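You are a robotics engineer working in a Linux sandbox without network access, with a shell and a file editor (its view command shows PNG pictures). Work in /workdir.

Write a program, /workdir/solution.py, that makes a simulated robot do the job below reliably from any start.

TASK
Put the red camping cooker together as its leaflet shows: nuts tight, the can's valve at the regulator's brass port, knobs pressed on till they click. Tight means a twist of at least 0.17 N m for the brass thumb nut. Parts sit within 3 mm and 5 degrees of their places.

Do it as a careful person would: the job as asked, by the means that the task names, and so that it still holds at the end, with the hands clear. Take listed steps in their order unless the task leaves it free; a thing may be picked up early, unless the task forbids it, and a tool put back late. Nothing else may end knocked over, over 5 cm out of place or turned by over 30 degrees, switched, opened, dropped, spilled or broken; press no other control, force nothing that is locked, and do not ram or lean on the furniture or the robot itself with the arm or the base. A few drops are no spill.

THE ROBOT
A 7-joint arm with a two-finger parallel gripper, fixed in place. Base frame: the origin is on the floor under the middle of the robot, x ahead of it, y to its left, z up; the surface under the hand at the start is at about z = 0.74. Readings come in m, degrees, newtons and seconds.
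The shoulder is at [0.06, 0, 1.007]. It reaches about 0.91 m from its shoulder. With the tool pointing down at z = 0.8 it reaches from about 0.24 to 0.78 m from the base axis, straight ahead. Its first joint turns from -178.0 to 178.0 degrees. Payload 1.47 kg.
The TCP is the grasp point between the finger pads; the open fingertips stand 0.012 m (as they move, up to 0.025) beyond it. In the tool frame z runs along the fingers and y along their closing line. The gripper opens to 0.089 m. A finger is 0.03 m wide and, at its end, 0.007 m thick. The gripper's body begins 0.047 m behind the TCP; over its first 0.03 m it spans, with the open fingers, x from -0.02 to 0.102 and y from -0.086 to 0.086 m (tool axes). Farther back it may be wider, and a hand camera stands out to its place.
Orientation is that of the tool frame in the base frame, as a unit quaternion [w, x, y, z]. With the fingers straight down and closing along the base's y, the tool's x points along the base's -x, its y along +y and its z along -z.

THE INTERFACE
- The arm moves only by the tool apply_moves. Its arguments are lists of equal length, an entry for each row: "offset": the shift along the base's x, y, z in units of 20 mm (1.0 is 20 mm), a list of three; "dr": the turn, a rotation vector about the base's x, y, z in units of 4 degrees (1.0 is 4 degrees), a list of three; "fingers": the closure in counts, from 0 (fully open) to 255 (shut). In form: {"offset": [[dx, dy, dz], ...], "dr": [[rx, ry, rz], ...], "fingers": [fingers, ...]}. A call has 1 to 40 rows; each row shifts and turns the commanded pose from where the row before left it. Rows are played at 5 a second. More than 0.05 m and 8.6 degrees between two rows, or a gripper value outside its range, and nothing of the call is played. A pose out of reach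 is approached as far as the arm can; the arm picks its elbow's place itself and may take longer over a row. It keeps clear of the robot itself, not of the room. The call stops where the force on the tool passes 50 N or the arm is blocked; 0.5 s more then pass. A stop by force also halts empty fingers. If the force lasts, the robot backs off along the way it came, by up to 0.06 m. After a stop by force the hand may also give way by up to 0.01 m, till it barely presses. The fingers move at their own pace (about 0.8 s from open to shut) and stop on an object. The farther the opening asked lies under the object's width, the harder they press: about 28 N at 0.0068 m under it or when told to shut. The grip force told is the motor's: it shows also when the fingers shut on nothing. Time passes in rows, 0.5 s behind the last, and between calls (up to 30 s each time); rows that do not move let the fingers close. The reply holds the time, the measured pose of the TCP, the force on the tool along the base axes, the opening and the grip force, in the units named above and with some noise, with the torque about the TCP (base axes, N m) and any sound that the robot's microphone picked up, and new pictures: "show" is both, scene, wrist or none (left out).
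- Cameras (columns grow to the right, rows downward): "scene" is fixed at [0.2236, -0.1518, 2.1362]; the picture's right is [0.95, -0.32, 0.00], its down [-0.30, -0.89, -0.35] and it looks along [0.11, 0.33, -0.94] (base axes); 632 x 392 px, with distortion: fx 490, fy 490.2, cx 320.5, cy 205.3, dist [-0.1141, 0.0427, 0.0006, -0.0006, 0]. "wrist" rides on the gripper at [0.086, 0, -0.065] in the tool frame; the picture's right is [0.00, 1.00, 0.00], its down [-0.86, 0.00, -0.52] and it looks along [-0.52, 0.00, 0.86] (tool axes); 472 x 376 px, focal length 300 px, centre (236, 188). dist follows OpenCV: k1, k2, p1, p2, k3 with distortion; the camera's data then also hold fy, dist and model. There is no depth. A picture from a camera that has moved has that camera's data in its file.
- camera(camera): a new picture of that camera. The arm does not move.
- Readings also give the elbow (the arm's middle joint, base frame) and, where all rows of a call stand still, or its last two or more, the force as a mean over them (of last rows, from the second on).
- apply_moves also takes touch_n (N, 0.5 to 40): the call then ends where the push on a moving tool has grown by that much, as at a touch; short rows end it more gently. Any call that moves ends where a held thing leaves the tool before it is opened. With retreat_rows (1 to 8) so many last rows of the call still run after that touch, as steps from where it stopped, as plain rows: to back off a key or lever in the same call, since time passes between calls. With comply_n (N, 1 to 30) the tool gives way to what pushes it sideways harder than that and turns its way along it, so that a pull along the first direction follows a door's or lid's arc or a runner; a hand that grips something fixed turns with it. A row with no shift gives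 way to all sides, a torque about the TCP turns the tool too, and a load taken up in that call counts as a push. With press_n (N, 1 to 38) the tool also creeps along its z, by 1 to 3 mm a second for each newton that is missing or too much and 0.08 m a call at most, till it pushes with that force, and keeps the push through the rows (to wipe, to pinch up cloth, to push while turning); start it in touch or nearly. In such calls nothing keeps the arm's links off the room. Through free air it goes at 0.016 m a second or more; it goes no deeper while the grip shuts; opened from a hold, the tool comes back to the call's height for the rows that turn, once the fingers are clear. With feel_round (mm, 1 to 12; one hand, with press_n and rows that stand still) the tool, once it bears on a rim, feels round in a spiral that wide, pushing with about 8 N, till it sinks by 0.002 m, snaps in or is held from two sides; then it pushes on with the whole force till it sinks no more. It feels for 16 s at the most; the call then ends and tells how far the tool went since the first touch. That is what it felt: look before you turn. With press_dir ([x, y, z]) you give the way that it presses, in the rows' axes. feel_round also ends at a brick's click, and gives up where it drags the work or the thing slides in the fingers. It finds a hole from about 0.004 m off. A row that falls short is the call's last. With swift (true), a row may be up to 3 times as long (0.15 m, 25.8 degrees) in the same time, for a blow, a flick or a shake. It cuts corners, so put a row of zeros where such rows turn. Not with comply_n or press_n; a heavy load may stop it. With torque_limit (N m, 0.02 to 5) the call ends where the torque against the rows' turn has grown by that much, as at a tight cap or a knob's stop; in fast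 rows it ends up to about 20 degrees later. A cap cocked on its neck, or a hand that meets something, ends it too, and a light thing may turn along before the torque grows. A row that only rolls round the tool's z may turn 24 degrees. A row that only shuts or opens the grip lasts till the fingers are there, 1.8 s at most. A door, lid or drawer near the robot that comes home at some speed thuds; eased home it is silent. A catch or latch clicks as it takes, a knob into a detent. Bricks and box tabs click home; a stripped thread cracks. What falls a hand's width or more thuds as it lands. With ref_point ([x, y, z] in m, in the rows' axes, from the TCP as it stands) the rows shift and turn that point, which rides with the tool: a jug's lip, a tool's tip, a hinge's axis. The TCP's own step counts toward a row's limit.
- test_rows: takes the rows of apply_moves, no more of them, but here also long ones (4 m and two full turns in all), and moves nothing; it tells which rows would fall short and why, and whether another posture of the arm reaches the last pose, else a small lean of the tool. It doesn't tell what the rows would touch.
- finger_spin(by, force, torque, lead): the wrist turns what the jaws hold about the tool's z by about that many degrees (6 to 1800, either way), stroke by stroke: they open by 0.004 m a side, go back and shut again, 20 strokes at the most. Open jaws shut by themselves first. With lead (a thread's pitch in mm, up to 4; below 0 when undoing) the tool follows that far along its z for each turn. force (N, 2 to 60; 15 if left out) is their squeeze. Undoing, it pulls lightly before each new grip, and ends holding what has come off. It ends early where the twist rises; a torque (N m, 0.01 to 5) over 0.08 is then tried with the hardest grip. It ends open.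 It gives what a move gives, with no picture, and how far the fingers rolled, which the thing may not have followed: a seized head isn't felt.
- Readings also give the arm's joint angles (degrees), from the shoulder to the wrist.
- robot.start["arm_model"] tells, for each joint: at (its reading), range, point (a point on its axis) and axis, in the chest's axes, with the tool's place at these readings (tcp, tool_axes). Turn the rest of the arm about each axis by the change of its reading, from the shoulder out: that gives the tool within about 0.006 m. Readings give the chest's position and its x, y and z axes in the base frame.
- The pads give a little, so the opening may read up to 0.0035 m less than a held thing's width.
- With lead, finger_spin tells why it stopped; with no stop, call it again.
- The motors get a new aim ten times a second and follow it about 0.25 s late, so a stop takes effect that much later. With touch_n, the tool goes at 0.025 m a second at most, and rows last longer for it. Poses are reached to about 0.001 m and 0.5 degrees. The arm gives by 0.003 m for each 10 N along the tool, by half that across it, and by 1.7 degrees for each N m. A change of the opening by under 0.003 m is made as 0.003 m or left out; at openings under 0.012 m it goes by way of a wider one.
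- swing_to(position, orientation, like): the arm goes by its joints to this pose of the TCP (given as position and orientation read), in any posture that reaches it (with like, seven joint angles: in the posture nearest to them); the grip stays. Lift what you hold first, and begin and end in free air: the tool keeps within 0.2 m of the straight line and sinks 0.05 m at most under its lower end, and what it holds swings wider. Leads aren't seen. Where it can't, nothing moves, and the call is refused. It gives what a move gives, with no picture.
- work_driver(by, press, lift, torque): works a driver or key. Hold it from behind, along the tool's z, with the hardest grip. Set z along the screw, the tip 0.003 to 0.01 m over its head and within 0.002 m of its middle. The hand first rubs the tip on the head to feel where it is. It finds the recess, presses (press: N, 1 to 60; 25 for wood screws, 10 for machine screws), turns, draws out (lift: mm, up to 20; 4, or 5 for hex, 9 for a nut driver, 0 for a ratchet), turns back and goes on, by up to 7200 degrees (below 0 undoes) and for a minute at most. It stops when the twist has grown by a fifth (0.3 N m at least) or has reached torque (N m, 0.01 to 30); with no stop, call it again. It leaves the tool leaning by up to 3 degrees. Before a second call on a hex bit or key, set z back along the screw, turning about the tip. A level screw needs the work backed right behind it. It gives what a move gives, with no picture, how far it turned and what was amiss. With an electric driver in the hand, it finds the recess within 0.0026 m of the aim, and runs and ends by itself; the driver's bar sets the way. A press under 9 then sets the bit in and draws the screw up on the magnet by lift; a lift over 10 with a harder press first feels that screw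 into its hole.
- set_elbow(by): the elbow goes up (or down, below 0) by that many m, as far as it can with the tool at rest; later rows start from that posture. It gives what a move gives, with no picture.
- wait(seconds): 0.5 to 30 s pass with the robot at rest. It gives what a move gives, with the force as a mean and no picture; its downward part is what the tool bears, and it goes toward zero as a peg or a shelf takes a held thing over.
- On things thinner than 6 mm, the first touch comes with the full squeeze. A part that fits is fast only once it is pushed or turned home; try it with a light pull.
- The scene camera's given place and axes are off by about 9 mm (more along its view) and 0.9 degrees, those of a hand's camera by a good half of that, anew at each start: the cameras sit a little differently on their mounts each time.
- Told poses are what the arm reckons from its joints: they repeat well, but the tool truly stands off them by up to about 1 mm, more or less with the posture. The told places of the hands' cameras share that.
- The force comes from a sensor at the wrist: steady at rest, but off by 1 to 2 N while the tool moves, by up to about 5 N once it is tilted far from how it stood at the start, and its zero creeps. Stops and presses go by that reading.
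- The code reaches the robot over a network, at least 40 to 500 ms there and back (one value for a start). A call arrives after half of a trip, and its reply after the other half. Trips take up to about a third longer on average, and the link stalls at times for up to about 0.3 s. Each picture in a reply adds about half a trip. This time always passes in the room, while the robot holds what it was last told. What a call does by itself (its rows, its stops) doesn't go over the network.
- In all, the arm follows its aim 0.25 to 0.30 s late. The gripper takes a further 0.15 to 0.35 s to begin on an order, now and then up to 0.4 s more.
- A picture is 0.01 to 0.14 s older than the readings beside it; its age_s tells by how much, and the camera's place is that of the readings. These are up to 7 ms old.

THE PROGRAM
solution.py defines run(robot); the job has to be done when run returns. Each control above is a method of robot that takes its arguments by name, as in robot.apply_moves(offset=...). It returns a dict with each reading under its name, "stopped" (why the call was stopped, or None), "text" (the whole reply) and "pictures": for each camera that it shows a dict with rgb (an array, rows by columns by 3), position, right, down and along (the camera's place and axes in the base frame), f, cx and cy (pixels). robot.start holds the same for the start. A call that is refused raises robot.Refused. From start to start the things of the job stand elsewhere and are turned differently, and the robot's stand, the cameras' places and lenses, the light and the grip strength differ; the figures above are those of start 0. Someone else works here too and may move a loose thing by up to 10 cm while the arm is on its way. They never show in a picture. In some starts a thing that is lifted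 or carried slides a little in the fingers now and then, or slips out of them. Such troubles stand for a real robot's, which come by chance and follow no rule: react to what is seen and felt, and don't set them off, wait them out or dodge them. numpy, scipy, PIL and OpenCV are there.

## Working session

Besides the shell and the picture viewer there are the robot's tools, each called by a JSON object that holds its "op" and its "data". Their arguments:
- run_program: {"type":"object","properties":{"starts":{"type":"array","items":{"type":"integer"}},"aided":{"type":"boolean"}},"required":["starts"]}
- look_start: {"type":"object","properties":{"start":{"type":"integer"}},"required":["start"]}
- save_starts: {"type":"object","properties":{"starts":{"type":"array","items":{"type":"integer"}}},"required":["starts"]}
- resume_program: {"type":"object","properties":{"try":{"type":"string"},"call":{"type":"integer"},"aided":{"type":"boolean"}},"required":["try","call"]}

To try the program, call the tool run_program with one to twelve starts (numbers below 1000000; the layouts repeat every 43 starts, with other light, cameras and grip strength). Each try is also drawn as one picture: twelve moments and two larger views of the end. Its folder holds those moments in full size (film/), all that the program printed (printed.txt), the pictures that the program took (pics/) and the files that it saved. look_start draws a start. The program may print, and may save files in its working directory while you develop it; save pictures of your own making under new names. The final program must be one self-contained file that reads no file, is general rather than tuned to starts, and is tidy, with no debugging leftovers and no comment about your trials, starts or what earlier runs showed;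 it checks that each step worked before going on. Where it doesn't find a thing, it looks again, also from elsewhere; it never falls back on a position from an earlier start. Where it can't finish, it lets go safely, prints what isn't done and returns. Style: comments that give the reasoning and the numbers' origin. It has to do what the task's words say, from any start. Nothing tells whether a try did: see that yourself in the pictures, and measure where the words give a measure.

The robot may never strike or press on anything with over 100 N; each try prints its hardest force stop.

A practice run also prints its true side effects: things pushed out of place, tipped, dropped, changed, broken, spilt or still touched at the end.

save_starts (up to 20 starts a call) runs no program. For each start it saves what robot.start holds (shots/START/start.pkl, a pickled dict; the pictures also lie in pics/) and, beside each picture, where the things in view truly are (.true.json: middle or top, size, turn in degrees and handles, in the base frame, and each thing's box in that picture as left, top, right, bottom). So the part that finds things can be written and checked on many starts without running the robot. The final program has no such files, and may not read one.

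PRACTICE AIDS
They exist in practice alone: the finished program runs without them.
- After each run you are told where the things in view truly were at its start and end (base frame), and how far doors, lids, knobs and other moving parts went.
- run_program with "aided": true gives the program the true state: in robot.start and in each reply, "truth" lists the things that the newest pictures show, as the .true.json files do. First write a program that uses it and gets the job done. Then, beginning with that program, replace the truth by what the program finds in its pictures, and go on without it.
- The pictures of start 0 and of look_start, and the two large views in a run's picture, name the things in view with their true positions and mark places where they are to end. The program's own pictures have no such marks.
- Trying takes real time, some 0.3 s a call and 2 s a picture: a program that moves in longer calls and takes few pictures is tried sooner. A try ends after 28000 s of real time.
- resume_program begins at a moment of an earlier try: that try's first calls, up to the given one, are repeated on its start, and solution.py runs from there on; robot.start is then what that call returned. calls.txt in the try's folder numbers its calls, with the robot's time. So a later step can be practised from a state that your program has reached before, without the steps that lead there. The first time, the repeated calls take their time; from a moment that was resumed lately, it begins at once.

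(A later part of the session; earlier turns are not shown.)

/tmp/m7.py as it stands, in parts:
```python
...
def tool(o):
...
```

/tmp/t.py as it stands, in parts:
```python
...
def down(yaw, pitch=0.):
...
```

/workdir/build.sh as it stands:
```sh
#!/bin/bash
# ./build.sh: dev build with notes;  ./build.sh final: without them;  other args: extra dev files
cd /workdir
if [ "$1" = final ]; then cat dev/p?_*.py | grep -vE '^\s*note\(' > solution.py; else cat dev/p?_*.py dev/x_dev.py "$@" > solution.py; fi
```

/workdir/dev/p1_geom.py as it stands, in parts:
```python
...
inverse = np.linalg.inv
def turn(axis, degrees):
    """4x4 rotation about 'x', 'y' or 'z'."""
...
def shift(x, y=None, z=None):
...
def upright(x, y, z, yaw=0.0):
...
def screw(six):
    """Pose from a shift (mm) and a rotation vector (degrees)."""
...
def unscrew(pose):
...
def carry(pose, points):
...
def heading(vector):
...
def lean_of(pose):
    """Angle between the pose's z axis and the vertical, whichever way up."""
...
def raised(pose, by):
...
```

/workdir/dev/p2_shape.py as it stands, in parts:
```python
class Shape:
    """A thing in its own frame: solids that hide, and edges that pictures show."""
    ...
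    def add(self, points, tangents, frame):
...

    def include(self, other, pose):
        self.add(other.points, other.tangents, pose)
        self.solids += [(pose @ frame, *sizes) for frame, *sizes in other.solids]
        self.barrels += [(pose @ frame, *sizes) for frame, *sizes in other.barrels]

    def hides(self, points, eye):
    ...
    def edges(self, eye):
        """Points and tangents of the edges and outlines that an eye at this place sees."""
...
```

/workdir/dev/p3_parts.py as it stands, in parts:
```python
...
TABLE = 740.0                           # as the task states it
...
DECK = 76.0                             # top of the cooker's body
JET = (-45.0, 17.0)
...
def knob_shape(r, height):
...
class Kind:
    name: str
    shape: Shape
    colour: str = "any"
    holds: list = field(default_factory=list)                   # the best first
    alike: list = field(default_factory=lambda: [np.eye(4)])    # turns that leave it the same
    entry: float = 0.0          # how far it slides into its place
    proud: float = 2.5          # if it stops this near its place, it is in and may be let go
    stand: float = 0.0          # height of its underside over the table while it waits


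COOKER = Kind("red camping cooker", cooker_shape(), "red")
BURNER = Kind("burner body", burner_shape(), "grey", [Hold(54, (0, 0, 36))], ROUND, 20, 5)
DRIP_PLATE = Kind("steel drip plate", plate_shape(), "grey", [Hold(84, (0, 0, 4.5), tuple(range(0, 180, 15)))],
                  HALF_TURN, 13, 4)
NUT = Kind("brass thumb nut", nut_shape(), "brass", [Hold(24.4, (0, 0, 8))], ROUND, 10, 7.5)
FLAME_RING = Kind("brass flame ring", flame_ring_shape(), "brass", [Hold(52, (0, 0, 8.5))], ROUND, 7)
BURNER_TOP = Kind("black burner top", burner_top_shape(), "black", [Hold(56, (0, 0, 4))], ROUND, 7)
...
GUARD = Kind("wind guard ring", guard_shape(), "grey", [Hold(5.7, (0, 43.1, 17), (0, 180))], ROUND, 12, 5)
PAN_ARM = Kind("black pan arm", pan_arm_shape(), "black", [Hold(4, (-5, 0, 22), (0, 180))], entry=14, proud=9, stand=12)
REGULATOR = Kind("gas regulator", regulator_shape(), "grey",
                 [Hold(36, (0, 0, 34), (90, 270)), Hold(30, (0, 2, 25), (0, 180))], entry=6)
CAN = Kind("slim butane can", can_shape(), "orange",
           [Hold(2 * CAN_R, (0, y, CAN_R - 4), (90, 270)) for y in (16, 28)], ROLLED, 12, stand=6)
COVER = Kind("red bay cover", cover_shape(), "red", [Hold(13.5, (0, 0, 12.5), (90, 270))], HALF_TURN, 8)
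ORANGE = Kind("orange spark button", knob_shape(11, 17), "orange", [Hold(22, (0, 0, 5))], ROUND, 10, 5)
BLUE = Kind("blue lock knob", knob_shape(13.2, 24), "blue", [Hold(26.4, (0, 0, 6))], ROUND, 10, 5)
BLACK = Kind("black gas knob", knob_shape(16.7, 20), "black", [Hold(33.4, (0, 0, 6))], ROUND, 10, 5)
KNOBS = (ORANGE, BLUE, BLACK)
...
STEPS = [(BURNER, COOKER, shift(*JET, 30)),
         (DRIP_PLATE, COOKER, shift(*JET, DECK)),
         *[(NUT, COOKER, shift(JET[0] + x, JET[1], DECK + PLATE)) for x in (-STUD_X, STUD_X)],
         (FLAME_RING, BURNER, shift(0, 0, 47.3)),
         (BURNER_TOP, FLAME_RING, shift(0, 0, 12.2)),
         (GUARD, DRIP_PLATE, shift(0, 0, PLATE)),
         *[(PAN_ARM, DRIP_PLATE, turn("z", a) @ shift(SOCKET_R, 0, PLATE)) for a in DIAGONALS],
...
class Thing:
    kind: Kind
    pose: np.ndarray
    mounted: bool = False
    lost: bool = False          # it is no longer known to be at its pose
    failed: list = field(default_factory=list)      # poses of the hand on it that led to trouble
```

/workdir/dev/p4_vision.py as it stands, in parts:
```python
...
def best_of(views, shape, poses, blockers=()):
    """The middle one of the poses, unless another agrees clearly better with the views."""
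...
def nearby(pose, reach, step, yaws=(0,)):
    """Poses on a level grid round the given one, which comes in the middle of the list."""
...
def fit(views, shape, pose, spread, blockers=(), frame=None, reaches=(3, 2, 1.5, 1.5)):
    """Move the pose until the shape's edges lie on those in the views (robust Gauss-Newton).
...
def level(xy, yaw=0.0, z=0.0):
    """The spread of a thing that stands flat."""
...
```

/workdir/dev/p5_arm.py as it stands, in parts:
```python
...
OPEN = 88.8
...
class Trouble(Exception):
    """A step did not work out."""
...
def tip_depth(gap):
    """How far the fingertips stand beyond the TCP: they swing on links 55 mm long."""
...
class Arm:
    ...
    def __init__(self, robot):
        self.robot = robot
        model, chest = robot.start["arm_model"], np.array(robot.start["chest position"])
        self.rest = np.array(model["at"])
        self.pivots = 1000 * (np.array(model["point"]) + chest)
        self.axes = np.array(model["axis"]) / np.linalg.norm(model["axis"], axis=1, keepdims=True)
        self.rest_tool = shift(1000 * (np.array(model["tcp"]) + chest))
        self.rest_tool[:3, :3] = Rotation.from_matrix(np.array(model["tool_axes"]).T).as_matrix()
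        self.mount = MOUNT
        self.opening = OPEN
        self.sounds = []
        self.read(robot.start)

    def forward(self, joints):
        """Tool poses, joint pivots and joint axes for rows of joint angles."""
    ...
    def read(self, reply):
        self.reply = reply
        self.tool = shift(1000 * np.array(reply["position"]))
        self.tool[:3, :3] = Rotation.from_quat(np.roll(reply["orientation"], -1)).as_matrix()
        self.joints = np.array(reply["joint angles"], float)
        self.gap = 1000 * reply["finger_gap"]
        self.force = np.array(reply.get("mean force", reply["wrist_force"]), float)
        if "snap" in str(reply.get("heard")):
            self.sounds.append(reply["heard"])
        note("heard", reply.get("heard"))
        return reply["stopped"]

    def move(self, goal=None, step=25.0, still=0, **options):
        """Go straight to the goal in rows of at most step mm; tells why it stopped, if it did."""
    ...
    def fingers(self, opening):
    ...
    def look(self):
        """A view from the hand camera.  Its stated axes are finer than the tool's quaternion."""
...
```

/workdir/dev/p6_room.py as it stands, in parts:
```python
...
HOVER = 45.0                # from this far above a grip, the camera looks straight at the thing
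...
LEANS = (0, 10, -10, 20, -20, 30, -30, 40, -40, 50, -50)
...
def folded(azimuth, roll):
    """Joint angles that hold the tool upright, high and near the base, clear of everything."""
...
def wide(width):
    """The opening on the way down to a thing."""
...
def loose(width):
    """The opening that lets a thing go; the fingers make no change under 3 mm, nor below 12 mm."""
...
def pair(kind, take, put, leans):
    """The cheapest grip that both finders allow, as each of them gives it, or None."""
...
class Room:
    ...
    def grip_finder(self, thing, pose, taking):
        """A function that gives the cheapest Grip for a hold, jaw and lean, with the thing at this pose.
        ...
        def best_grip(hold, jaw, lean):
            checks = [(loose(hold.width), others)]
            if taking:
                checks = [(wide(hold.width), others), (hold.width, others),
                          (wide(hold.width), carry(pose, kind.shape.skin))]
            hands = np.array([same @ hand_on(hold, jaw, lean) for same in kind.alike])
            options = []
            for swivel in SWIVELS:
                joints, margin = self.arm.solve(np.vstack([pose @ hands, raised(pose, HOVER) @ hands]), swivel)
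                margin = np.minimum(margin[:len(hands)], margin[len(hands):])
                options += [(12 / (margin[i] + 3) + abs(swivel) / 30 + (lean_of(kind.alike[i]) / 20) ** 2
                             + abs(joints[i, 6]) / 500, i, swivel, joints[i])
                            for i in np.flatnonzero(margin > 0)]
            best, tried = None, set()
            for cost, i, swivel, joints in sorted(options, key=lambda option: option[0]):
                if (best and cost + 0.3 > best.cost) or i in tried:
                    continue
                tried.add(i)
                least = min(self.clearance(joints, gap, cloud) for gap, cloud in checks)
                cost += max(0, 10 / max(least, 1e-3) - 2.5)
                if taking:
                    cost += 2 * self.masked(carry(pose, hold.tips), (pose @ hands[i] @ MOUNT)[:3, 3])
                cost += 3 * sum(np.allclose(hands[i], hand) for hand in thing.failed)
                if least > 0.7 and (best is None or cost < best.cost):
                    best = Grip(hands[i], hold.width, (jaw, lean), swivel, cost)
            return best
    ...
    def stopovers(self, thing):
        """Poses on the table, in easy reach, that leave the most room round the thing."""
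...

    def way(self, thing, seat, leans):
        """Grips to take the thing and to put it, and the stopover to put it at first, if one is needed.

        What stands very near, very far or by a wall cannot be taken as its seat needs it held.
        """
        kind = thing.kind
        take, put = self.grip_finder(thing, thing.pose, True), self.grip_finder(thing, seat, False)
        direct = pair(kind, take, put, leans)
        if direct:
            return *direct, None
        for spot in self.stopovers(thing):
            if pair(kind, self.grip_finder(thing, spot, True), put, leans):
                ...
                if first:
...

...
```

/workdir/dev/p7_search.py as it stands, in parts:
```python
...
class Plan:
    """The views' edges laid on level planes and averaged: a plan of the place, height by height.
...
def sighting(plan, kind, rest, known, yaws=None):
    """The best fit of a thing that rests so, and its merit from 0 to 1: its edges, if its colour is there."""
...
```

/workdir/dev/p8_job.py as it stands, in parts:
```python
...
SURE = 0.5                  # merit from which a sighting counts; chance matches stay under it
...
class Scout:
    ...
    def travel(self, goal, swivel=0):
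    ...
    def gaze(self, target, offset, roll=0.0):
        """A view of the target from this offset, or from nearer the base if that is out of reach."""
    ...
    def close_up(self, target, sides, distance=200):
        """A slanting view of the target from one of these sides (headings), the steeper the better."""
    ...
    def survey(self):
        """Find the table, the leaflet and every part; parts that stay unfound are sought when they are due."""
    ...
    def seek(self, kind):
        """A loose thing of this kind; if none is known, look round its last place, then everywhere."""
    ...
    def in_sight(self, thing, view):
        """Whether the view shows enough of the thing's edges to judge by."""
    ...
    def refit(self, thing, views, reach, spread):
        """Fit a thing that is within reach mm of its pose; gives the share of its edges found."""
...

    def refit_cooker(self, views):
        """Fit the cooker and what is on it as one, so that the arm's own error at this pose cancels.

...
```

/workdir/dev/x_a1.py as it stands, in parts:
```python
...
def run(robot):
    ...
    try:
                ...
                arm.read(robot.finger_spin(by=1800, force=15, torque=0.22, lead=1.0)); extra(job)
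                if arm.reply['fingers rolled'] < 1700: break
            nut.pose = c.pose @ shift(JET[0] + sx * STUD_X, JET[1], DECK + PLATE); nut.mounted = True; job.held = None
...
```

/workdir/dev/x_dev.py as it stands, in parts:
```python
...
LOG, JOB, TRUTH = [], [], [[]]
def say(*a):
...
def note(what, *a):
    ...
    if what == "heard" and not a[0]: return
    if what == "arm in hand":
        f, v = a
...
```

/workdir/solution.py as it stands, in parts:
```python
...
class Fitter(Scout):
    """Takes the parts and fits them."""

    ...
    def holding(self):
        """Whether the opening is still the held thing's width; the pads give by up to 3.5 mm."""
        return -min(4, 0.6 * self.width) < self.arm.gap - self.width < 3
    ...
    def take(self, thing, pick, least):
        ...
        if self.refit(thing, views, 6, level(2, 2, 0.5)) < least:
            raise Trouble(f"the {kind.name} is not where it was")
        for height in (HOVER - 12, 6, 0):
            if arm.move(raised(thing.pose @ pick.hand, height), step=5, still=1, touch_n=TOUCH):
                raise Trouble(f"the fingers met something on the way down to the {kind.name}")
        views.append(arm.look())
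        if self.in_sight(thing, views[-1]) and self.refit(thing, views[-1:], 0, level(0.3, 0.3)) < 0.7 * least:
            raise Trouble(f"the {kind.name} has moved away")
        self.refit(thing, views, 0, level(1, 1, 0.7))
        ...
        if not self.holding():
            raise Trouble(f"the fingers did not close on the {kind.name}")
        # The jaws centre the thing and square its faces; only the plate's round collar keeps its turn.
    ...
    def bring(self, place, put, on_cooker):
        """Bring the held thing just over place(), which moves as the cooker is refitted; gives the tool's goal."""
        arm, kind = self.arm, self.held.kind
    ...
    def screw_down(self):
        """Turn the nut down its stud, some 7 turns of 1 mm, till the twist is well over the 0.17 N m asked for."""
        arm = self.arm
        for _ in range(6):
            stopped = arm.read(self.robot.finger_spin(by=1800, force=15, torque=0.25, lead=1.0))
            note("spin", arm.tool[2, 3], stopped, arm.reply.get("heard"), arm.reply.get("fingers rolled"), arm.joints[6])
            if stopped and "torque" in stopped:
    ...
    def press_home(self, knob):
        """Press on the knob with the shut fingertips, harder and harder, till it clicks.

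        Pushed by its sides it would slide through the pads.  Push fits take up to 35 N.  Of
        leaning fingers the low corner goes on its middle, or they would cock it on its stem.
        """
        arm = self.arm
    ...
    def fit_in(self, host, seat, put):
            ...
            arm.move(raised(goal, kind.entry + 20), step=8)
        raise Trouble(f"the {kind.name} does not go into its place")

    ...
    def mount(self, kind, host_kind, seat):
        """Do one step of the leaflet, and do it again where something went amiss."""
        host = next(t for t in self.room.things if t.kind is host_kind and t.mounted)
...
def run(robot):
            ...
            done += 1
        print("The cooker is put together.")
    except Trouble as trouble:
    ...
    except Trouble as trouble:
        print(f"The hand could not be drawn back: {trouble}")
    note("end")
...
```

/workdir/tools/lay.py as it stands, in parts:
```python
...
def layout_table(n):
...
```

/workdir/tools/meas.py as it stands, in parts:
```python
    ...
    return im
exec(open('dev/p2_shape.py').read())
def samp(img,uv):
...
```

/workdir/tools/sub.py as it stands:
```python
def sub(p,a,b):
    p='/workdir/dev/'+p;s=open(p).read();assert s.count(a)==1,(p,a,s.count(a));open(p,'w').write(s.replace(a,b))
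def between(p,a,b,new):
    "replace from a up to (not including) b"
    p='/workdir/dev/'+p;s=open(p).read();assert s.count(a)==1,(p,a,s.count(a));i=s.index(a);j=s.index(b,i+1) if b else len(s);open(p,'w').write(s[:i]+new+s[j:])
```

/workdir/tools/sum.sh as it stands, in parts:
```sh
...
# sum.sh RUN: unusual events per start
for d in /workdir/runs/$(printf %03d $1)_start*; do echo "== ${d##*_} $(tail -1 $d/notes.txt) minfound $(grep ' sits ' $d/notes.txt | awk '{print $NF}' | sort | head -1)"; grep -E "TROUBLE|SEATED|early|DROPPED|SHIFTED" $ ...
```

View /workdir/v/a.png

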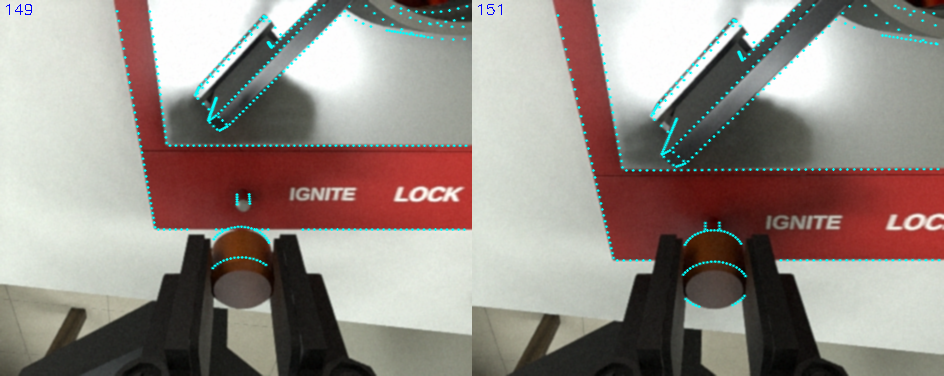

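```bash
cd /workdir && cp -r dev /tmp/dev_run23 && cat > dev/p9_work.py <<'E'


# ---------------------------------------------------------------- the work

TOUCH = 6.0                 # N; well over the force reading's error in motion, too little to shift a grip
TRIES = 6                   # for each step


class Fitter(Scout):
    """Takes the parts and fits them."""

    def __init__(self, robot):
        super().__init__(robot)
        self.pick, self.origin = None, None     # the latest Grip, and where its thing stood

    def holding(self):
        """Whether the opening is still the held thing's width; the pads give by up to 3.5 mm."""
        return -min(4, 0.6 * self.pick.width) < self.arm.gap - self.pick.width < 3

    def follow(self, view):
        """See how the held thing has moved in the fingers.  A pan arm, seen edge-on, does not show it."""
        thing, kind = self.held, self.held.kind
        thing.pose = view.tool @ self.grip
        if not self.holding():
            raise Trouble(f"the {kind.name} is no longer in the fingers")
        note("arm in hand", self, view)
        if kind is PAN_ARM:
            return
        # Any part may slide down.  Big ones also swing about the pads, and big round ones twist between them.
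        pads = view.tool @ shift(0, 0, tip_depth(self.pick.width) - 6)
        swing, twist = 8 * (kind.shape.radius > 40), 8 * (kind in (GUARD, DRIP_PLATE))
        poses = [raised(pads @ turn("z", a) @ turn("y", b) @ inverse(pads) @ thing.pose, rise)
                 for a in span(twist, 1) for b in span(swing, 2) for rise in span(14, 1)]
        spread = np.array([0.7, 0.4, 0.7, 2 * (kind is GUARD), swing / 8, twist / 4])
        pose, found = fit([view], kind.shape, best_of([view], kind.shape, poses), spread, (), pads, (5, 4, 3, 2, 1.5, 1.5))
        note("held", thing, pose, found, [view], ())
        self.grip = inverse(view.tool) @ pose

    def take(self, thing, pick, least):
        """Look, go down round the thing, look again, close and lift; least is the share of edges to be found."""
        arm, kind, views = self.arm, thing.kind, []
        self.pick = pick
        arm.fingers(wide(pick.width))
        if kind is PAN_ARM:
            # From the grip it is seen edge-on, which leaves its place along its length open.
            across = heading(thing.pose[:3, 1])
            views = self.close_up(carry(thing.pose, kind.middle), (across, across + 180))
        self.travel(raised(thing.pose @ pick.hand, HOVER), pick.swivel)
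        thing.lost = True
        views.append(arm.look())
        if self.refit(thing, views, 6, level(2, 2, 0.5)) < least:
            raise Trouble(f"the {kind.name} is not where it was")
        for height in (HOVER - 12, 6, 0):
            if arm.move(raised(thing.pose @ pick.hand, height), step=5, still=1, touch_n=TOUCH):
                raise Trouble(f"the fingers met something on the way down to the {kind.name}")
        views.append(arm.look())
        if self.in_sight(thing, views[-1]) and self.refit(thing, views[-1:], 0, level(0.3, 0.3)) < 0.3:
            raise Trouble(f"the {kind.name} has moved away")
        self.refit(thing, views, 0, level(1, 1, 0.7))
        arm.fingers(max(0, pick.width - 9))         # 7 mm under the width gives the full 28 N
        if not self.holding():
            raise Trouble(f"the fingers did not close on the {kind.name}")
        # The jaws centre the thing and square its faces; only the plate's round collar keeps its turn.
        off = unscrew(inverse(arm.tool) @ thing.pose @ pick.hand) * (kind is not GUARD, 0, 1, 0, 1, kind is DRIP_PLATE)
        self.held, self.grip, self.origin = thing, screw(off) @ inverse(pick.hand), thing.pose
        thing.lost = False
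        note("grip", self)
        # No part weighs near 12 N, so a greater pull means that it is caught.
        if arm.move(raised(arm.tool, HOVER), step=5, touch_n=12):
            note("lift", arm.reply["stopped"])
            self.let_go()
            thing.lost = True
            raise Trouble(f"the {kind.name} did not come up")

    def bring(self, place, put, on_cooker):
        """Bring the held thing just over place(), which moves as the cooker is refitted; gives the tool's goal."""
        arm, kind = self.arm, self.held.kind
        same = min(kind.alike, key=lambda s: np.abs(s @ inverse(self.grip) - put.hand)[:3, :3].sum())

        def goal():
            return place() @ same @ inverse(self.grip)

        self.travel(raised(goal(), kind.entry + 28), put.swivel)
        for height in (10, 3):
            view = arm.look()
            self.follow(view)
            if on_cooker:
                self.refit_cooker([view])
            if arm.move(raised(goal(), kind.entry + height), step=5, still=1, touch_n=TOUCH):
                note("early", arm.tool[2, 3] - goal()[2, 3], arm.reply["stopped"])
                break
        return goal()

    def proud(self, goal):
        """How far the held thing is still over its place."""
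        if not self.holding():
            raise Trouble(f"the {self.held.kind.name} is no longer in the fingers")
        return self.arm.tool[2, 3] - goal[2, 3]

    def lower(self, goal):
        """Go down till the held thing touches."""
        self.arm.move(raised(goal, -3), step=1.2, touch_n=TOUCH)
        note("lowered", self.arm.tool[:3, 3] - goal[:3, 3], self.arm.force, (self.arm.reply["stopped"] or "")[:60])
        return self.proud(goal)

    def push(self, goal, **feeling):
        """Push the held thing down lightly."""
        self.arm.move(still=4, press_n=10, press_dir=[0, 0, -1], **feeling)
        note("felt" if feeling else "pushed", self.arm.tool[:3, 3] - goal[:3, 3], self.arm.force, self.arm.reply["stopped"])
        return self.proud(goal)

    def let_go(self):
        thing, arm = self.held, self.arm
        thing.pose, self.held = arm.tool @ self.grip, None
        arm.fingers(max(arm.gap, loose(self.pick.width)))
        arm.move(raised(arm.tool, HOVER), step=8, still=1)

    def set_down(self, spot, put):
        thing = self.held
        self.lower(self.bring(lambda: spot, put, False))
        self.let_go()
        thing.pose = spot

    def fetch(self, kind, seat, least):
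        """Get a part of this kind into the hand, held as its seat needs it; gives the Grip to put it with."""
        for _ in range(4):
            thing = self.seek(kind)
            pick, put, spot = self.room.way(thing, seat)
            note("way", kind.name, put.stance, pick.cost, put.cost, spot is not None)
            thing.tried += [pick.hand, put.hand]
            self.take(thing, pick, least)
            if spot is None:
                return put
            self.set_down(spot, put)
        raise Trouble(f"the {kind.name} cannot be held as its place needs it")

    def screw_down(self):
        """Turn the nut down its stud, some 7 turns of 1 mm, till the twist is well over the 0.17 N m asked for.

        With one turn to a call the strokes keep to the middle of the wrist's range.  More would
        drive the wrist to its limit, and the elbow ever farther aside.
        """
        arm = self.arm
        for _ in range(14):
            stopped = arm.read(self.robot.finger_spin(by=360, force=15, torque=0.25, lead=1.0))
            note("spin", arm.tool[2, 3], stopped, arm.reply.get("heard"), arm.reply.get("fingers rolled"), arm.joints[[2, 6]])
            if stopped and "torque" in stopped:
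                return True
            if abs(arm.joints[2]) > 45:
                arm.read(self.robot.set_elbow(by=0.2))
        return False

    def press_home(self, knob):
        """Press on the knob with the shut fingertips, harder and harder, till it clicks.

        Pushed by its sides it would slide through the pads.  Push fits take up to 35 N.  Of
        leaning fingers the low corner goes on its middle, or they would cock it on its stem.
        """
        arm = self.arm
        top = carry(knob.pose, (0, 0, knob.kind.shape.points[:, 2].max()))
        arm.fingers(0)
        corner = np.clip(-160 * arm.tool[2, 0], -14, 14)
        goal = shift(top - carry(arm.tool, (corner, 0, tip_depth(0)))) @ arm.tool
        arm.move(raised(goal, 8), step=8, still=1, touch_n=TOUCH)
        arm.move(goal, step=1.2, touch_n=TOUCH)
        note("on knob", arm.tool[:3, 3] - goal[:3, 3], arm.force, (arm.reply["stopped"] or "")[:20])
        for force in (12, 20, 28, 34, 38):
            if not arm.clicked:
                arm.move(still=8, press_n=force, press_dir=[0, 0, -1])
                note("press", force, arm.tool[:3, 3] - goal[:3, 3], arm.force, arm.reply["stopped"], arm.reply.get("heard"))
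        arm.move(raised(goal, 25), step=8)
        arm.fingers(loose(self.pick.width))

    def fit_in(self, place, put):
        """Put the held part in its place, let go only once it is down, and make it fast if it is to be."""
        arm, thing, kind = self.arm, self.held, self.held.kind
        arm.clicked = False
        for _ in range(3):
            goal = self.bring(place, put, True)
            # A snug part only needs a push; feeling round with it would drag the cooker along.
            if any(way(goal) < kind.proud for way in (self.lower, self.push, partial(self.push, feel_round=3))):
                break
            arm.move(raised(goal, kind.entry + 20), step=8)
        else:
            raise Trouble(f"the {kind.name} does not go into its place")
        # A nut that has been turned or a knob that has clicked would lift the cooker if it were taken again.
        thing.mounted = kind is NUT
        tight = kind is not NUT or self.screw_down()
        self.let_go()
        thing.pose = place()
        if not tight:
            raise Trouble(f"a {kind.name} does not get tight")
        if kind in KNOBS:
            if not arm.clicked:
                self.press_home(thing)
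            if not arm.clicked:
                raise Trouble(f"the {kind.name} does not click")
            thing.mounted = True

    def check(self, thing, place):
        """See the part at its place, from two sides, and from more while there is doubt.

        The limits leave a margin to the task's 3 mm and 5 degrees for the error of the fit.
        """
        kind, views = thing.kind, [self.arm.look()]
        side = heading(views[0].pose[:3, 3] - thing.pose[:3, 3])
        for sides in ((90, -90), (-90, 180), (45, 135, -45, -135)):
            views += self.close_up(carry(place(), kind.middle), [side + s for s in sides])
            thing.pose = place()
            self.refit_cooker(views, thing)
            thing.pose = place()
            found = self.refit(thing, views, 3, np.full(6, 1.5))
            off = shift(-kind.middle) @ inverse(place()) @ thing.pose @ shift(kind.middle)
            note("sits", kind.name, unscrew(off), found)
            if found > 0.48 and np.linalg.norm(off[:3, 3]) < 2.4 and lean_of(off) < 4:
                thing.mounted = True
                return
        thing.lost = found <= 0.48
        raise Trouble(f"the {kind.name} does not sit right")

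    def free_hand(self):
        """After a mishap: lift the hand clear, and put what it still holds back where it came from."""
        arm, thing = self.arm, self.held
        arm.move(still=3)                           # empty fingers take a moment to close
        if thing and not self.holding():
            thing.pose, thing.lost, self.held = arm.tool @ self.grip, True, None
            note("DROPPED", self, thing)
        if not self.held:
            arm.fingers(loose(arm.gap))
        if arm.tool[2, 3] < TABLE + 170:
            arm.move(raised(arm.tool, HOVER), step=8, still=1)
        if self.held:
            self.set_down(self.origin, self.pick)

    def mount(self, kind, host_kind, seat):
        """Do one step of the leaflet, and do it again where something went amiss."""
        host = next(t for t in self.room.things if t.kind is host_kind)
        thing = None

        def place():
            return host.pose @ seat

        for attempt in range(TRIES):
            try:
                if attempt:
                    self.free_hand()
                if self.cooker.lost:
                    self.refind_cooker()
                put = self.fetch(kind, place(), max(0.38, 0.52 - 0.07 * attempt))
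                thing = self.held
                self.fit_in(place, put)
                self.check(thing, place)
                return
            except Trouble as trouble:
                note("TROUBLE", trouble)
                if attempt == TRIES - 1 or (thing and thing.mounted):
                    raise Trouble(trouble) from trouble

    def withdraw(self):
        """Leave the hand empty and clear.  What cannot be put back is lowered onto whatever is under it."""
        arm = self.arm
        try:
            self.free_hand()
        except Trouble:
            if self.held:
                arm.move(raised(arm.tool, TABLE - arm.tool[2, 3]), step=5, touch_n=TOUCH)
                self.let_go()
        self.travel(arm.forward(folded(arm.joints[0], arm.joints[6])[None])[0][0])


def run(robot):
    fitter, done = Fitter(robot), 0
    note("job", fitter)
    try:
        fitter.survey()
        for step in STEPS:
            fitter.mount(*step)
            done += 1
        print("The cooker is put together.")
    except Trouble as trouble:
        print(f"Stopped because {trouble}. Not done:", ", ".join(kind.name for kind, _, _ in STEPS[done:]))
    try:
        fitter.withdraw()
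    except Trouble as trouble:
        print(f"The hand could not be drawn back: {trouble}")
    note("end")
E
python - <<'E'
exec(open('/workdir/tools/sub.py').read())
sub('p5_arm.py','        self.sounds = []\n','        self.clicked = False\n')
sub('p5_arm.py','''        if "snap" in str(reply.get("heard")):
            self.sounds.append(reply["heard"])
''','''        self.clicked |= "snap" in str(reply.get("heard"))
''')
sub('p3_parts.py','''    stand: float = 0.0          # height of its underside over the table while it waits
''','''    stand: float = 0.0          # height of its underside over the table while it waits

    @property
    def middle(self):
        return (self.shape.points.min(0) + self.shape.points.max(0)) / 2
''')
sub('p3_parts.py','''    failed: list = field(default_factory=list)      # poses of the hand on it that led to trouble''',
'''    tried: list = field(default_factory=list)       # poses of the hand on it so far; a retry prefers others''')
sub('p3_parts.py','''         (FLAME_RING, BURNER, shift(0, 0, 47.3)),
         (BURNER_TOP, FLAME_RING, shift(0, 0, 12.2)),
''','''         (FLAME_RING, COOKER, shift(*JET, 77.3)),
         (BURNER_TOP, COOKER, shift(*JET, 89.5)),
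''')
sub('p3_parts.py','ROLLED, 12, stand=6)','ROLLED, 12, 5, stand=6)')
sub('p6_room.py','thing.failed','thing.tried')
sub('p6_room.py','''    def way(self, thing, seat, leans):''','''    def way(self, thing, seat):''')
sub('p6_room.py','''        kind = thing.kind
        take, put = self''','''        kind = thing.kind
        leans = (0,) if kind is NUT else LEANS      # a nut is spun about the tool's own axis
        take, put = self''')
between('p8_job.py','    def refit_cooker(self, views):',None,'''    def assembly(self):
        """The cooker with what is on it, as one shape.  Small parts have too much play to lend their edges."""
        whole = Shape()
        for thing in self.room.things:
            if thing.mounted:
                whole.include(thing.kind.shape, inverse(self.cooker.pose) @ thing.pose, thing.kind.shape.radius > 80)
        return whole

    def move_assembly(self, pose):
        change = pose @ inverse(self.cooker.pose)
        for thing in self.room.things:
            if thing.mounted:
                thing.pose = change @ thing.pose

    def refit_cooker(self, views, newcomer=None):
        """Fit the cooker to views from where the hand works, so that the arm's own error there cancels.

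        One close view tells its turn less well than that is known already.  But it is light, and
        pushing a part in may have shifted and turned it.
        """
        whole = self.assembly()
        blockers = [(newcomer.kind.shape, newcomer.pose) if newcomer else (self.held.kind.shape, views[0].tool @ self.grip)]
        pose, found = fit(views, whole, self.cooker.pose, level(1, 0.3 * (len(views) > 1), 0.7), blockers)
        shifted = best_of(views, whole, nearby(pose, 8, 1, span(2, 0.5)), blockers)
        if not np.allclose(shifted, pose):
            note("SHIFTED", unscrew(inverse(pose) @ shifted), found)
            pose, found = fit(views, whole, shifted, level(1, 0.5, 0.7), blockers)
        note("refit", self.cooker, pose, found, views, blockers)
        if found > 0.35:
            self.move_assembly(pose)
        elif not newcomer:
            self.cooker.lost = True
            raise Trouble("the cooker is not where it was")

    def refind_cooker(self):
        whole, middle = Kind(COOKER.name, self.assembly(), "red"), carry(self.cooker.pose, (0, 0, DECK))
        views = [view for x in (-90, 90) for view in self.gaze(middle, carry(self.cooker.pose, (x, -90, 450)) - middle)]
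        if views:
            pose, merit = sighting(Plan(views, self.cooker.pose, 330, 330), whole, np.eye(4), [], range(-44, 45, 2))
            note("cooker again", unscrew(inverse(self.cooker.pose) @ pose), merit)
            if merit > SURE:
                self.move_assembly(pose)
                self.cooker.lost = False
                return
        raise Trouble("the cooker was not found again")
''')
sub('p2_shape.py','''    def include(self, other, pose):
        self.add(other.points, other.tangents, pose)
        self.solids += [(pose @ frame, *sizes) for frame, *sizes in other.solids]
        self.barrels += [(pose @ frame, *sizes) for frame, *sizes in other.barrels]
''','''    def include(self, other, pose, with_edges=True):
        self.solids += [(pose @ frame, *sizes) for frame, *sizes in other.solids]
        if with_edges:
            self.add(other.points, other.tangents, pose)
            self.barrels += [(pose @ frame, *sizes) for frame, *sizes in other.barrels]
''')
E
cat > dev/x_drop.py <<'E'
def run(robot):
    f = Fitter(robot); note("job", f); f.survey(); arm = f.arm; rng = np.random.default_rng(int(f.cooker.pose[0, 3]))
    for kind in (NUT, NUT, BURNER, REGULATOR, BLACK, BLUE, ORANGE, FLAME_RING, BURNER_TOP, PAN_ARM, PAN_ARM, COVER, CAN):
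        try:
            thing = f.seek(kind)
            for spot in f.room.stopovers(thing):
                g = pair(kind, f.room.grip_finder(thing, thing.pose, True), f.room.grip_finder(thing, spot, False), LEANS)
                if g: break
            f.take(thing, g[0], .45)
            h = rng.uniform(40, 130); a = rng.uniform(0, 6.28); v = rng.uniform(0, 0.8)
            d = np.array([np.cos(a), np.sin(a), 0]) * v
            f.travel(shift(-4 * 20 * d) @ raised(spot @ g[1].hand, h), g[1].swivel)
            c = round(255 * (1 - arm.opening / OPEN)); o = round(255 * (1 - loose(g[0].width) / OPEN))
            arm.read(robot.apply_moves(offset=[d.tolist()] * 7, dr=[[0, 0, 0]] * 7, fingers=[c] + [o] * 6)); arm.opening = loose(g[0].width)
            f.held = None; f.room.things.remove(thing); robot.wait(seconds=2)
            views = f.gaze(spot[:3, 3], (0, 0, 330))
            c = [t for t in TRUTH[0] if t['name'] == kind.name]
            t = min(c, key=lambda t: np.linalg.norm(1000 * np.array(t['centre']) - spot[:3, 3])) if c else None
            say('LAND', kind.name, f'h={h:.0f} v={100 * v:.0f}', t and (t.get('tilt'), (1000 * np.array(t['centre']) - spot[:3, 3]).round()))
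            if t: f.room.things.append(Thing(Kind('junk', knob_shape(30, 30)), upright(*(1000 * np.array(t['centre'][:2])), TABLE)))
        except Exception as e:
            say('ERR', kind.name, repr(e)); f.held = None; arm.fingers(OPEN); arm.move(raised(arm.tool, 60))
    note('end')
E
./build.sh dev/x_drop.py && python -c "import solution"
```

```text
(no output)
```

{"op": "run_program", "data": {"starts": [1,2,3,6], "aided": true}}

```text
start 1: the program ran to its end; ended at 517 s after 351 calls; force stops 0; side effects: none; picture: runs/025_start1/film.png
truly, at the start (base frame, m): red camping cooker middle [0.442, 0.428, 0.784], turned 134.0 degrees; burner body middle [0.276, 0.538, 0.767], turned -126.0 degrees; brass flame ring middle [0.178, 0.303, 0.749], turned -30.0 degrees; black burner top middle [0.321, 0.314, 0.748], turned -44.0 degrees; steel drip plate middle [0.098, 0.507, 0.748], turned -38.0 degrees; wind guard ring middle [0.158, 0.681, 0.754], turned 143.0 degrees; black pan arm middle [0.455, 0.093, 0.774], turned -48.0 degrees; black pan arm middle [0.486, 0.121, 0.774], turned -48.0 degrees; black pan arm middle [0.517, 0.149, 0.774], turned -48.0 degrees; black pan arm middle [0.548, 0.178, 0.774], turned -48.0 degrees; gas regulator middle [0.553, -0.021, 0.767], turned 53.0 degrees; slim butane can middle [0.662, 0.139, 0.771], turned -45.0 degrees; red bay cover middle [0.742, 0.255, 0.753], turned -130.0 degrees; brass thumb nut middle [0.294, 0.211, 0.751], turned -28.0 degrees; brass thumb nut middle [0.349, 0.144, 0.751], turned 110.0 degrees; black gas knob middle [0.577, 0.052, 0.75], turned -54.0 degrees
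truly, at the end (base frame, m): red camping cooker middle [0.442, 0.428, 0.784], turned 134.0 degrees; burner body middle [0.28, 0.655, 0.761], turned -80.0 degrees; brass flame ring middle [0.547, -0.048, 0.749], turned -93.0 degrees; black burner top middle [0.158, 0.294, 0.748], turned -55.0 degrees; steel drip plate middle [0.098, 0.507, 0.748], turned -38.0 degrees; wind guard ring middle [0.152, 0.684, 0.754], turned 141.0 degrees; black pan arm middle [0.232, 0.372, 0.742], turned 40.0 degrees; black pan arm middle [0.285, 0.342, 0.751], turned -47.0 degrees; black pan arm middle [0.516, 0.15, 0.774], turned -47.0 degrees; black pan arm middle [0.547, 0.179, 0.774], turned -47.0 degrees; slim butane can middle [0.663, 0.148, 0.771], turned -36.0 degrees; red bay cover middle [0.742, 0.255, 0.753], turned -130.0 degrees; brass thumb nut middle [0.368, 0.22, 0.752], turned -95.0 degrees; brass thumb nut middle [0.215, 0.402, 0.751], turned 130.0 degrees; blue lock knob middle [0.494, -0.066, 0.752], turned -108.0 degrees; cartridge rest middle [0.667, 0.153, 0.746], turned -36.0 degrees

start 2: the program ran to its end; ended at 451 s after 301 calls; force stops 3, the hardest at 136 N; side effects: none; picture: runs/025_start2/film.png
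truly, at the start (base frame, m): red camping cooker middle [0.514, -0.08, 0.784], turned -92.0 degrees; burner body middle [0.499, 0.151, 0.767], turned -80.0 degrees; brass flame ring middle [0.62, 0.151, 0.749], turned -116.0 degrees; black burner top middle [0.296, 0.028, 0.748], turned -81.0 degrees; steel drip plate middle [0.35, 0.24, 0.748], turned -93.0 degrees; wind guard ring middle [0.575, 0.29, 0.754], turned 119.0 degrees; black pan arm middle [0.301, -0.308, 0.774], turned -90.0 degrees; black pan arm middle [0.343, -0.308, 0.774], turned -90.0 degrees; black pan arm middle [0.385, -0.307, 0.774], turned -90.0 degrees; black pan arm middle [0.427, -0.307, 0.774], turned -90.0 degrees; gas regulator middle [0.301, -0.396, 0.767], turned -111.0 degrees; slim butane can middle [0.563, -0.454, 0.771], turned -101.0 degrees; red bay cover middle [0.618, -0.3, 0.753], turned -96.0 degrees; brass thumb nut middle [0.322, -0.084, 0.751], turned 5.0 degrees; brass thumb nut middle [0.306, -0.135, 0.751], turned 73.0 degrees; black gas knob middle [0.417, -0.407, 0.75], turned -88.0 degrees
truly, at the end (base frame, m): red camping cooker middle [0.514, -0.08, 0.784], turned -92.0 degrees; burner body middle [0.464, 0.137, 0.761], turned -139.0 degrees; brass flame ring middle [0.597, 0.159, 0.749], turned -121.0 degrees; black burner top middle [0.247, 0.212, 0.75], turned 155.0 degrees; steel drip plate middle [0.35, 0.24, 0.748], turned -93.0 degrees; wind guard ring middle [0.575, 0.29, 0.754], turned 119.0 degrees; black pan arm middle [0.398, -0.429, 0.742], turned -49.0 degrees; gas regulator middle [0.303, -0.462, 0.767], turned -157.0 degrees; slim butane can middle [0.812, -0.342, 0.765], turned -112.0 degrees; red bay cover middle [0.618, -0.3, 0.753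], turned -96.0 degrees; brass thumb nut middle [0.303, -0.49, 0.751], turned 45.0 degrees; black gas knob middle [0.494, -0.326, 0.756], turned -65.0 degrees; orange spark button middle [0.4, -0.413, 0.75], turned 68.0 degrees; blue lock knob middle [0.366, -0.536, 0.752], turned 25.0 degrees; cartridge rest middle [0.572, -0.455, 0.746], turned -101.0 degrees; cooker leaflet middle [0.788, 0.002, 0.873], turned -98.0 degrees

start 3: the program ran to its end; ended at 577 s after 327 calls; force stops 0; side effects: none; picture: runs/025_start3/film.png
truly, at the start (base frame, m): red camping cooker middle [0.551, 0.024, 0.784], turned -91.0 degrees; burner body middle [0.657, 0.231, 0.767], turned -30.0 degrees; brass flame ring middle [0.334, 0.18, 0.749], turned -114.0 degrees; black burner top middle [0.351, 0.073, 0.748], turned -54.0 degrees; steel drip plate middle [0.394, 0.33, 0.748], turned 2.0 degrees; wind guard ring middle [0.658, 0.374, 0.754], turned 53.0 degrees; black pan arm middle [0.322, -0.182, 0.774], turned -90.0 degrees; black pan arm middle [0.364, -0.182, 0.774], turned -90.0 degrees; black pan arm middle [0.406, -0.182, 0.774], turned -90.0 degrees; black pan arm middle [0.448, -0.182, 0.774], turned -90.0 degrees; gas regulator middle [0.286, -0.302, 0.767], turned -53.0 degrees; slim butane can middle [0.55, -0.341, 0.771], turned -93.0 degrees; red bay cover middle [0.587, -0.205, 0.753], turned -92.0 degrees; brass thumb nut middle [0.362, -0.03, 0.751], turned -57.0 degrees; brass thumb nut middle [0.3, 0.0, 0.751], turned -112.0 degrees; black gas knob middle [0.415, -0.29, 0.75], turned 78.0 degrees
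truly, at the end (base frame, m): red camping cooker middle [0.551, 0.024, 0.784], turned -91.0 degrees; burner body middle [0.545, 0.263, 0.761], turned -54.0 degrees; brass flame ring middle [0.33, -0.287, 0.749], turned 174.0 degrees; black burner top middle [0.3, 0.18, 0.749], turned -78.0 degrees; steel drip plate middle [0.394, 0.33, 0.748], turned 2.0 degrees; wind guard ring middle [0.658, 0.374, 0.754], turned 53.0 degrees; black pan arm middle [0.596, 0.222, 0.742], turned -177.0 degrees; black pan arm middle [0.463, -0.259, 0.742], turned -99.0 degrees; black pan arm middle [0.406, -0.182, 0.774], turned -90.0 degrees; black pan arm middle [0.448, -0.182, 0.774], turned -90.0 degrees; gas regulator middle [0.119, -0.12, 0.064], turned 137.0 degrees; slim butane can middle [0.796, -0.341, 0.765], turned 68.0 degrees; red bay cover middle [0.587, -0.205, 0.753], turned -92.0 degrees; brass thumb nut middle [0.49, 0.315, 0.753], turned 149.0 degrees; brass thumb nut middle [0.316, -0.33, 0.751], turned -166.0 degrees; black gas knob middle [0.455, -0.301, 0.756], turned 81.0 degrees

start 6: the program ran to its end; ended at 397 s after 272 calls; force stops 0; side effects: none; picture: runs/025_start6/film.png
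truly, at the start (base frame, m): red camping cooker middle [0.548, 0.372, 0.784], turned -43.0 degrees; burner body middle [0.662, 0.503, 0.767], turned -61.0 degrees; brass flame ring middle [0.471, 0.571, 0.749], turned 42.0 degrees; black burner top middle [0.332, 0.282, 0.748], turned 47.0 degrees; steel drip plate middle [0.246, 0.492, 0.748], turned 53.0 degrees; wind guard ring middle [0.362, 0.631, 0.754], turned 109.0 degrees; black pan arm middle [0.577, 0.11, 0.774], turned -48.0 degrees; black pan arm middle [0.608, 0.138, 0.774], turned -48.0 degrees; black pan arm middle [0.639, 0.166, 0.774], turned -48.0 degrees; black pan arm middle [0.671, 0.194, 0.774], turned -48.0 degrees; gas regulator middle [0.655, 0.011, 0.767], turned -21.0 degrees; slim butane can middle [0.82, 0.137, 0.771], turned -56.0 degrees; red bay cover middle [0.786, 0.277, 0.753], turned -40.0 degrees; brass thumb nut middle [0.433, 0.253, 0.751], turned -7.0 degrees; brass thumb nut middle [0.492, 0.175, 0.751], turned -158.0 degrees; black gas knob middle [0.692, 0.081, 0.75], turned -53.0 degrees
truly, at the end (base frame, m): red camping cooker middle [0.548, 0.372, 0.784], turned -43.0 degrees; burner body middle [0.296, 0.476, 0.778], turned 84.0 degrees; brass flame ring middle [0.329, 0.366, 0.749], turned -26.0 degrees; black burner top middle [0.294, 0.295, 0.749], turned -142.0 degrees; steel drip plate middle [0.246, 0.492, 0.748], turned 53.0 degrees; wind guard ring middle [0.362, 0.631, 0.754], turned 109.0 degrees; black pan arm middle [0.386, 0.307, 0.762], turned -53.0 degrees; black pan arm middle [0.334, 0.592, 0.751], turned -31.0 degrees; black pan arm middle [0.671, 0.194, 0.774], turned -48.0 degrees; gas regulator middle [0.744, -0.026, 0.755], turned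 -79.0 degrees; slim butane can middle [0.822, 0.136, 0.771], turned -57.0 degrees; red bay cover middle [0.786, 0.277, 0.753], turned -40.0 degrees; brass thumb nut middle [0.436, 0.22, 0.751], turned 130.0 degrees; black gas knob middle [0.642, 0.003, 0.75], turned -31.0 degrees; orange spark button middle [0.807, -0.01, 0.748], turned 77.0 degrees; blue lock knob middle [0.798, 0.018, 0.752], turned -59.0 degrees
```

```bash
cd /workdir; for s in 1 2 3 6; do echo == $s; grep -E "LAND|ERR" runs/025_start$s/notes.txt | sed -E 's/array//; s/ +/ /g; s/LAND //; s/(brass|black|gas|slim butane|red bay|spark|lock) //g' | cut -c1-110 | paste -sd';'; done; grep -B4 -A2 ERR runs/025_start2/notes.txt | cut -c1-170 | head -24
```

```text
== 1
ERR thumb nut Trouble('the thumb nut is not where it was');thumb nut h=79 v=8 (0, ([-1., 0., 11.]));burner body h=66 v=30 (76, ([ 7., 56., 21.]));regulator h=119 v=29 (90, ([ 51., 137., 15.]));ERR knob Trouble('the knob is not where it was');blue knob h=55 v=77 None;orange button h=48 v=13 None;flame ring h=128 v=9 (0, ([ 8., -10., 9.]));burner top h=79 v=49 (180, ([-114., 6., 8.]));pan arm h=111 v=75 (90, ([-51., 67., 2.]));pan arm h=52 v=76 (51, ([-15., 54., 11.]));ERR cover NoWay('the arm found no clear way to a pose');ERR can NoWay('the arm found no clear way to a pose')
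== 2
ERR thumb nut Trouble('a swing was stopped: the force on the tool passed its limit at 136 N (the readings are ;ERR thumb nut Trouble('the thumb nut is not where it was');burner body h=76 v=55 (76, ([-41., -4., 21.]));regulator h=48 v=28 (0, ([-3., -2., 27.]));knob h=76 v=4 (90, ([43., 69., 16.]));blue knob h=99 v=68 None;ERR orange button Trouble('a swing was stopped: the force on the tool passed its limit at 68 N (the readings a;flame ring h=55 v=22 (0, ([-8., -2., 9.]));burner top h=129 v=26 (0, ([ -9., -33., 9.]));pan arm h=78 v=48 (51, ([31., 50., 11.]));pan arm h=122 v=69 (90, ([-28., 11., 2.]));ERR cover NoWay('the arm found no clear way to a pose');can h=113 v=58 (90, ([ 7., -23., 25.]))
== 3
thumb nut h=127 v=62 (171, ([-76., 35., 13.]));thumb nut h=55 v=40 None;burner body h=77 v=19 None;regulator h=80 v=5 None;knob h=80 v=52 None;blue knob h=106 v=12 None;orange button h=41 v=37 None;flame ring h=42 v=71 (0, ([ 4., 33., 9.]));burner top h=53 v=58 (0, ([ 25., -67., 9.]));pan arm h=92 v=77 (90, ([ 10., -38., 2.]));pan arm h=126 v=2 (90, ([37., 41., 2.]));ERR cover Trouble('the fingers met something on the way down to the cover');can h=91 v=29 (90, ([-10., -21., 25.]))
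== 6
thumb nut h=43 v=80 (0, ([21., 18., 11.]));thumb nut h=83 v=12 (0, ([-3., 3., 11.]));burner body h=99 v=49 (159, ([-19., 118., 38.]));regulator h=73 v=21 (90, ([103., -30., 15.]));knob h=65 v=50 (0, ([15., 13., 10.]));ERR blue knob TypeError("'NoneType' object is not subscriptable");ERR orange button Trouble('the orange button is not where it was');flame ring h=107 v=45 (0, ([14., 8., 9.]));burner top h=64 v=15 (0, ([-64., 8., 9.]));pan arm h=87 v=39 (0, ([-0., 20., 22.]));pan arm h=65 v=37 (51, ([-80., 50., 11.]));ERR cover NoWay('the arm found no clear way to a pose');ERR can NoWay('the arm found no clear way to a pose')
  [0] t=87 refit brass thumb nut d=[ 0.1  0.6 -0.1 -0.   0.   0. ] f=0.81 gap=37.2 T[ 0.8 -0.2  0.1] tilt0/0
  [1] t=92 refit brass thumb nut d=[-0.2 -0.1  0.   0.  -0.   0. ] f=0.69 gap=37.2 T[ 1.  -0.1  0.1] tilt0/0
  [2] t=92 refit brass thumb nut d=[ 0.3 -0.2  0.3 -0.  -0.  -0. ] f=0.75 gap=37.2 T[ 0.8  0.  -0.2] tilt0/0
  [3] t=94 held brass thumb nut d=[ 0.4  0.7  0.   0.2 -0.1 -0.1] f=0.00 gap=23.6 T[ 0.4 -0.6 -0.2] tilt0/0
ERR brass thumb nut Trouble('a swing was stopped: the force on the tool passed its limit at 136 N (the readings are from after the stop); the commanded pose is now the me
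  [4] t=117 refit brass thumb nut d=[-4.  -4.1  0.   0.   0.   0. ] f=0.01 gap=37.5 T[-11.2 -46.9  -0.2] tilt0/0
ERR brass thumb nut Trouble('the brass thumb nut is not where it was')
  [5] t=128 refit burner body d=[ 0.3 -0.4  0.5 -0.   0.   0. ] f=0.93 gap=66.7 T[ 0.9  0.  -0.6] tilt0/0
  [6] t=133 refit burner body d=[-0.  -0.1  0.   0.   0.   0. ] f=0.95 gap=66.7 T[ 0.9  0.1 -0.6] tilt0/0
--
  [21] t=248 refit orange spark button d=[-0.3  0.3 -0.2 -0.  -0.  -0. ] f=0.91 gap=34.7 T[ 1.  -0.6 -0.3] tilt0/0
  [22] t=252 refit orange spark button d=[-0.4  0.4  0.  -0.  -0.  -0. ] f=0.80 gap=34.7 T[ 1.4 -1.  -0.3] tilt0/0
  [23] t=252 refit orange spark button d=[ 0.4 -0.8  1.   0.  -0.  -0. ] f=0.81 gap=34.7 T[ 1.  -0.2 -1.3] tilt0/0
  [24] t=255 held orange spark button d=[ 0.   0.1 -0.   0.1  0.1 -0.4] f=0.00 gap=22.0 T[-0.1 -0.3 -0.3] tilt0/0
ERR orange spark button Trouble('a swing was stopped: the force on the tool passed its limit at 68 N (the readings are from after the stop); the commanded pose is now the
  [25] t=272 refit brass flame ring d=[ 0.3 -0.9  0.3  0.   0.  -0. ] f=0.91 gap=64.8 T[ 0.6  0.8 -0.9] tilt0/0
  [26] t=277 refit brass flame ring d=[-0.3 -0.1  0.   0.   0.  -0. ] f=0.95 gap=64.8 T[ 0.8  0.9 -0.9] tilt0/0
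--
  [41] t=401 refit red bay cover d=[-0.5 -0.9 -0.5  0.   0.   0.1] f=0.92 gap=26.7 T[1.3 0.3 0.5] tilt0/0 yaw-0
  [42] t=406 refit red bay cover d=[-0.1 -0.   0.   0.   0.  -0.2] f=0.63 gap=26.7 T[1.4 0.3 0.5] tilt0/0 yaw0
  [43] t=406 refit red bay cover d=[0. 0. 0. 0. 0. 0.] f=0.77 gap=26.7 T[1.4 0.3 0.4] tilt0/0 yaw0
  [44] t=409 held red bay cover d=[ 0.   0.1  0.   0.4 -0.1  0.2] f=0.00 gap=13.9 T[ 1.3 -0.8  0.4] tilt0/0 yaw-0
ERR red bay cover NoWay('the arm found no clear way to a pose')
  [45] t=427 refit slim butane can d=[-1.1 -0.8  0.5 -0.  -0.   0.1] f=0.99 gap=63.5 T[ 1.9 -0.7 -0.7] tilt90/0 yaw-1
```

```bash
cd /workdir && grep -E "table|leaflet|cooker \[" runs/025_start2/notes.txt | head; awk '$2>92 && $2<112' runs/025_start2/calls.txt | paste -sd' '; ls runs/025_start2/film; cat > /tmp/a.py <<'E'
exec(open('/workdir/tools/lay.py').read())
print(unscrew(layout_table(2)))
E
python /tmp/a.py; python tools/sheet.py v/a.png 2 1.2 runs/025_start2/film/{03,04,05,06}*.png
```

```text
  t=8 cooker [519.  -72.5 748.    0.    0.  -91.4] 0.82
  t=55 table [585.  -79.3 740.    0.   -0.  -89.9] 0.76
  t=55 leaflet [-81.2 109.6  -0.   -0.    0.   -7. ] 0.75
51 92.4 s apply_moves 52 92.5 s camera 53 94.5 s apply_moves 54 94.6 s camera 55 97.2 s apply_moves 56 98.3 s swing_to 57 100.7 s swing_to 58 107.6 s apply_moves 59 109.4 s apply_moves 60 111.7 s apply_moves
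00_0s.png
01_25s.png
02_43s.png
03_94s.png
04_115s.png
05_145s.png
06_173s.png
07_216s.png
08_255s.png
09_317s.png
10_375s.png
11_451s.png
[588. -87. 740.   0.   0. -90.]
```

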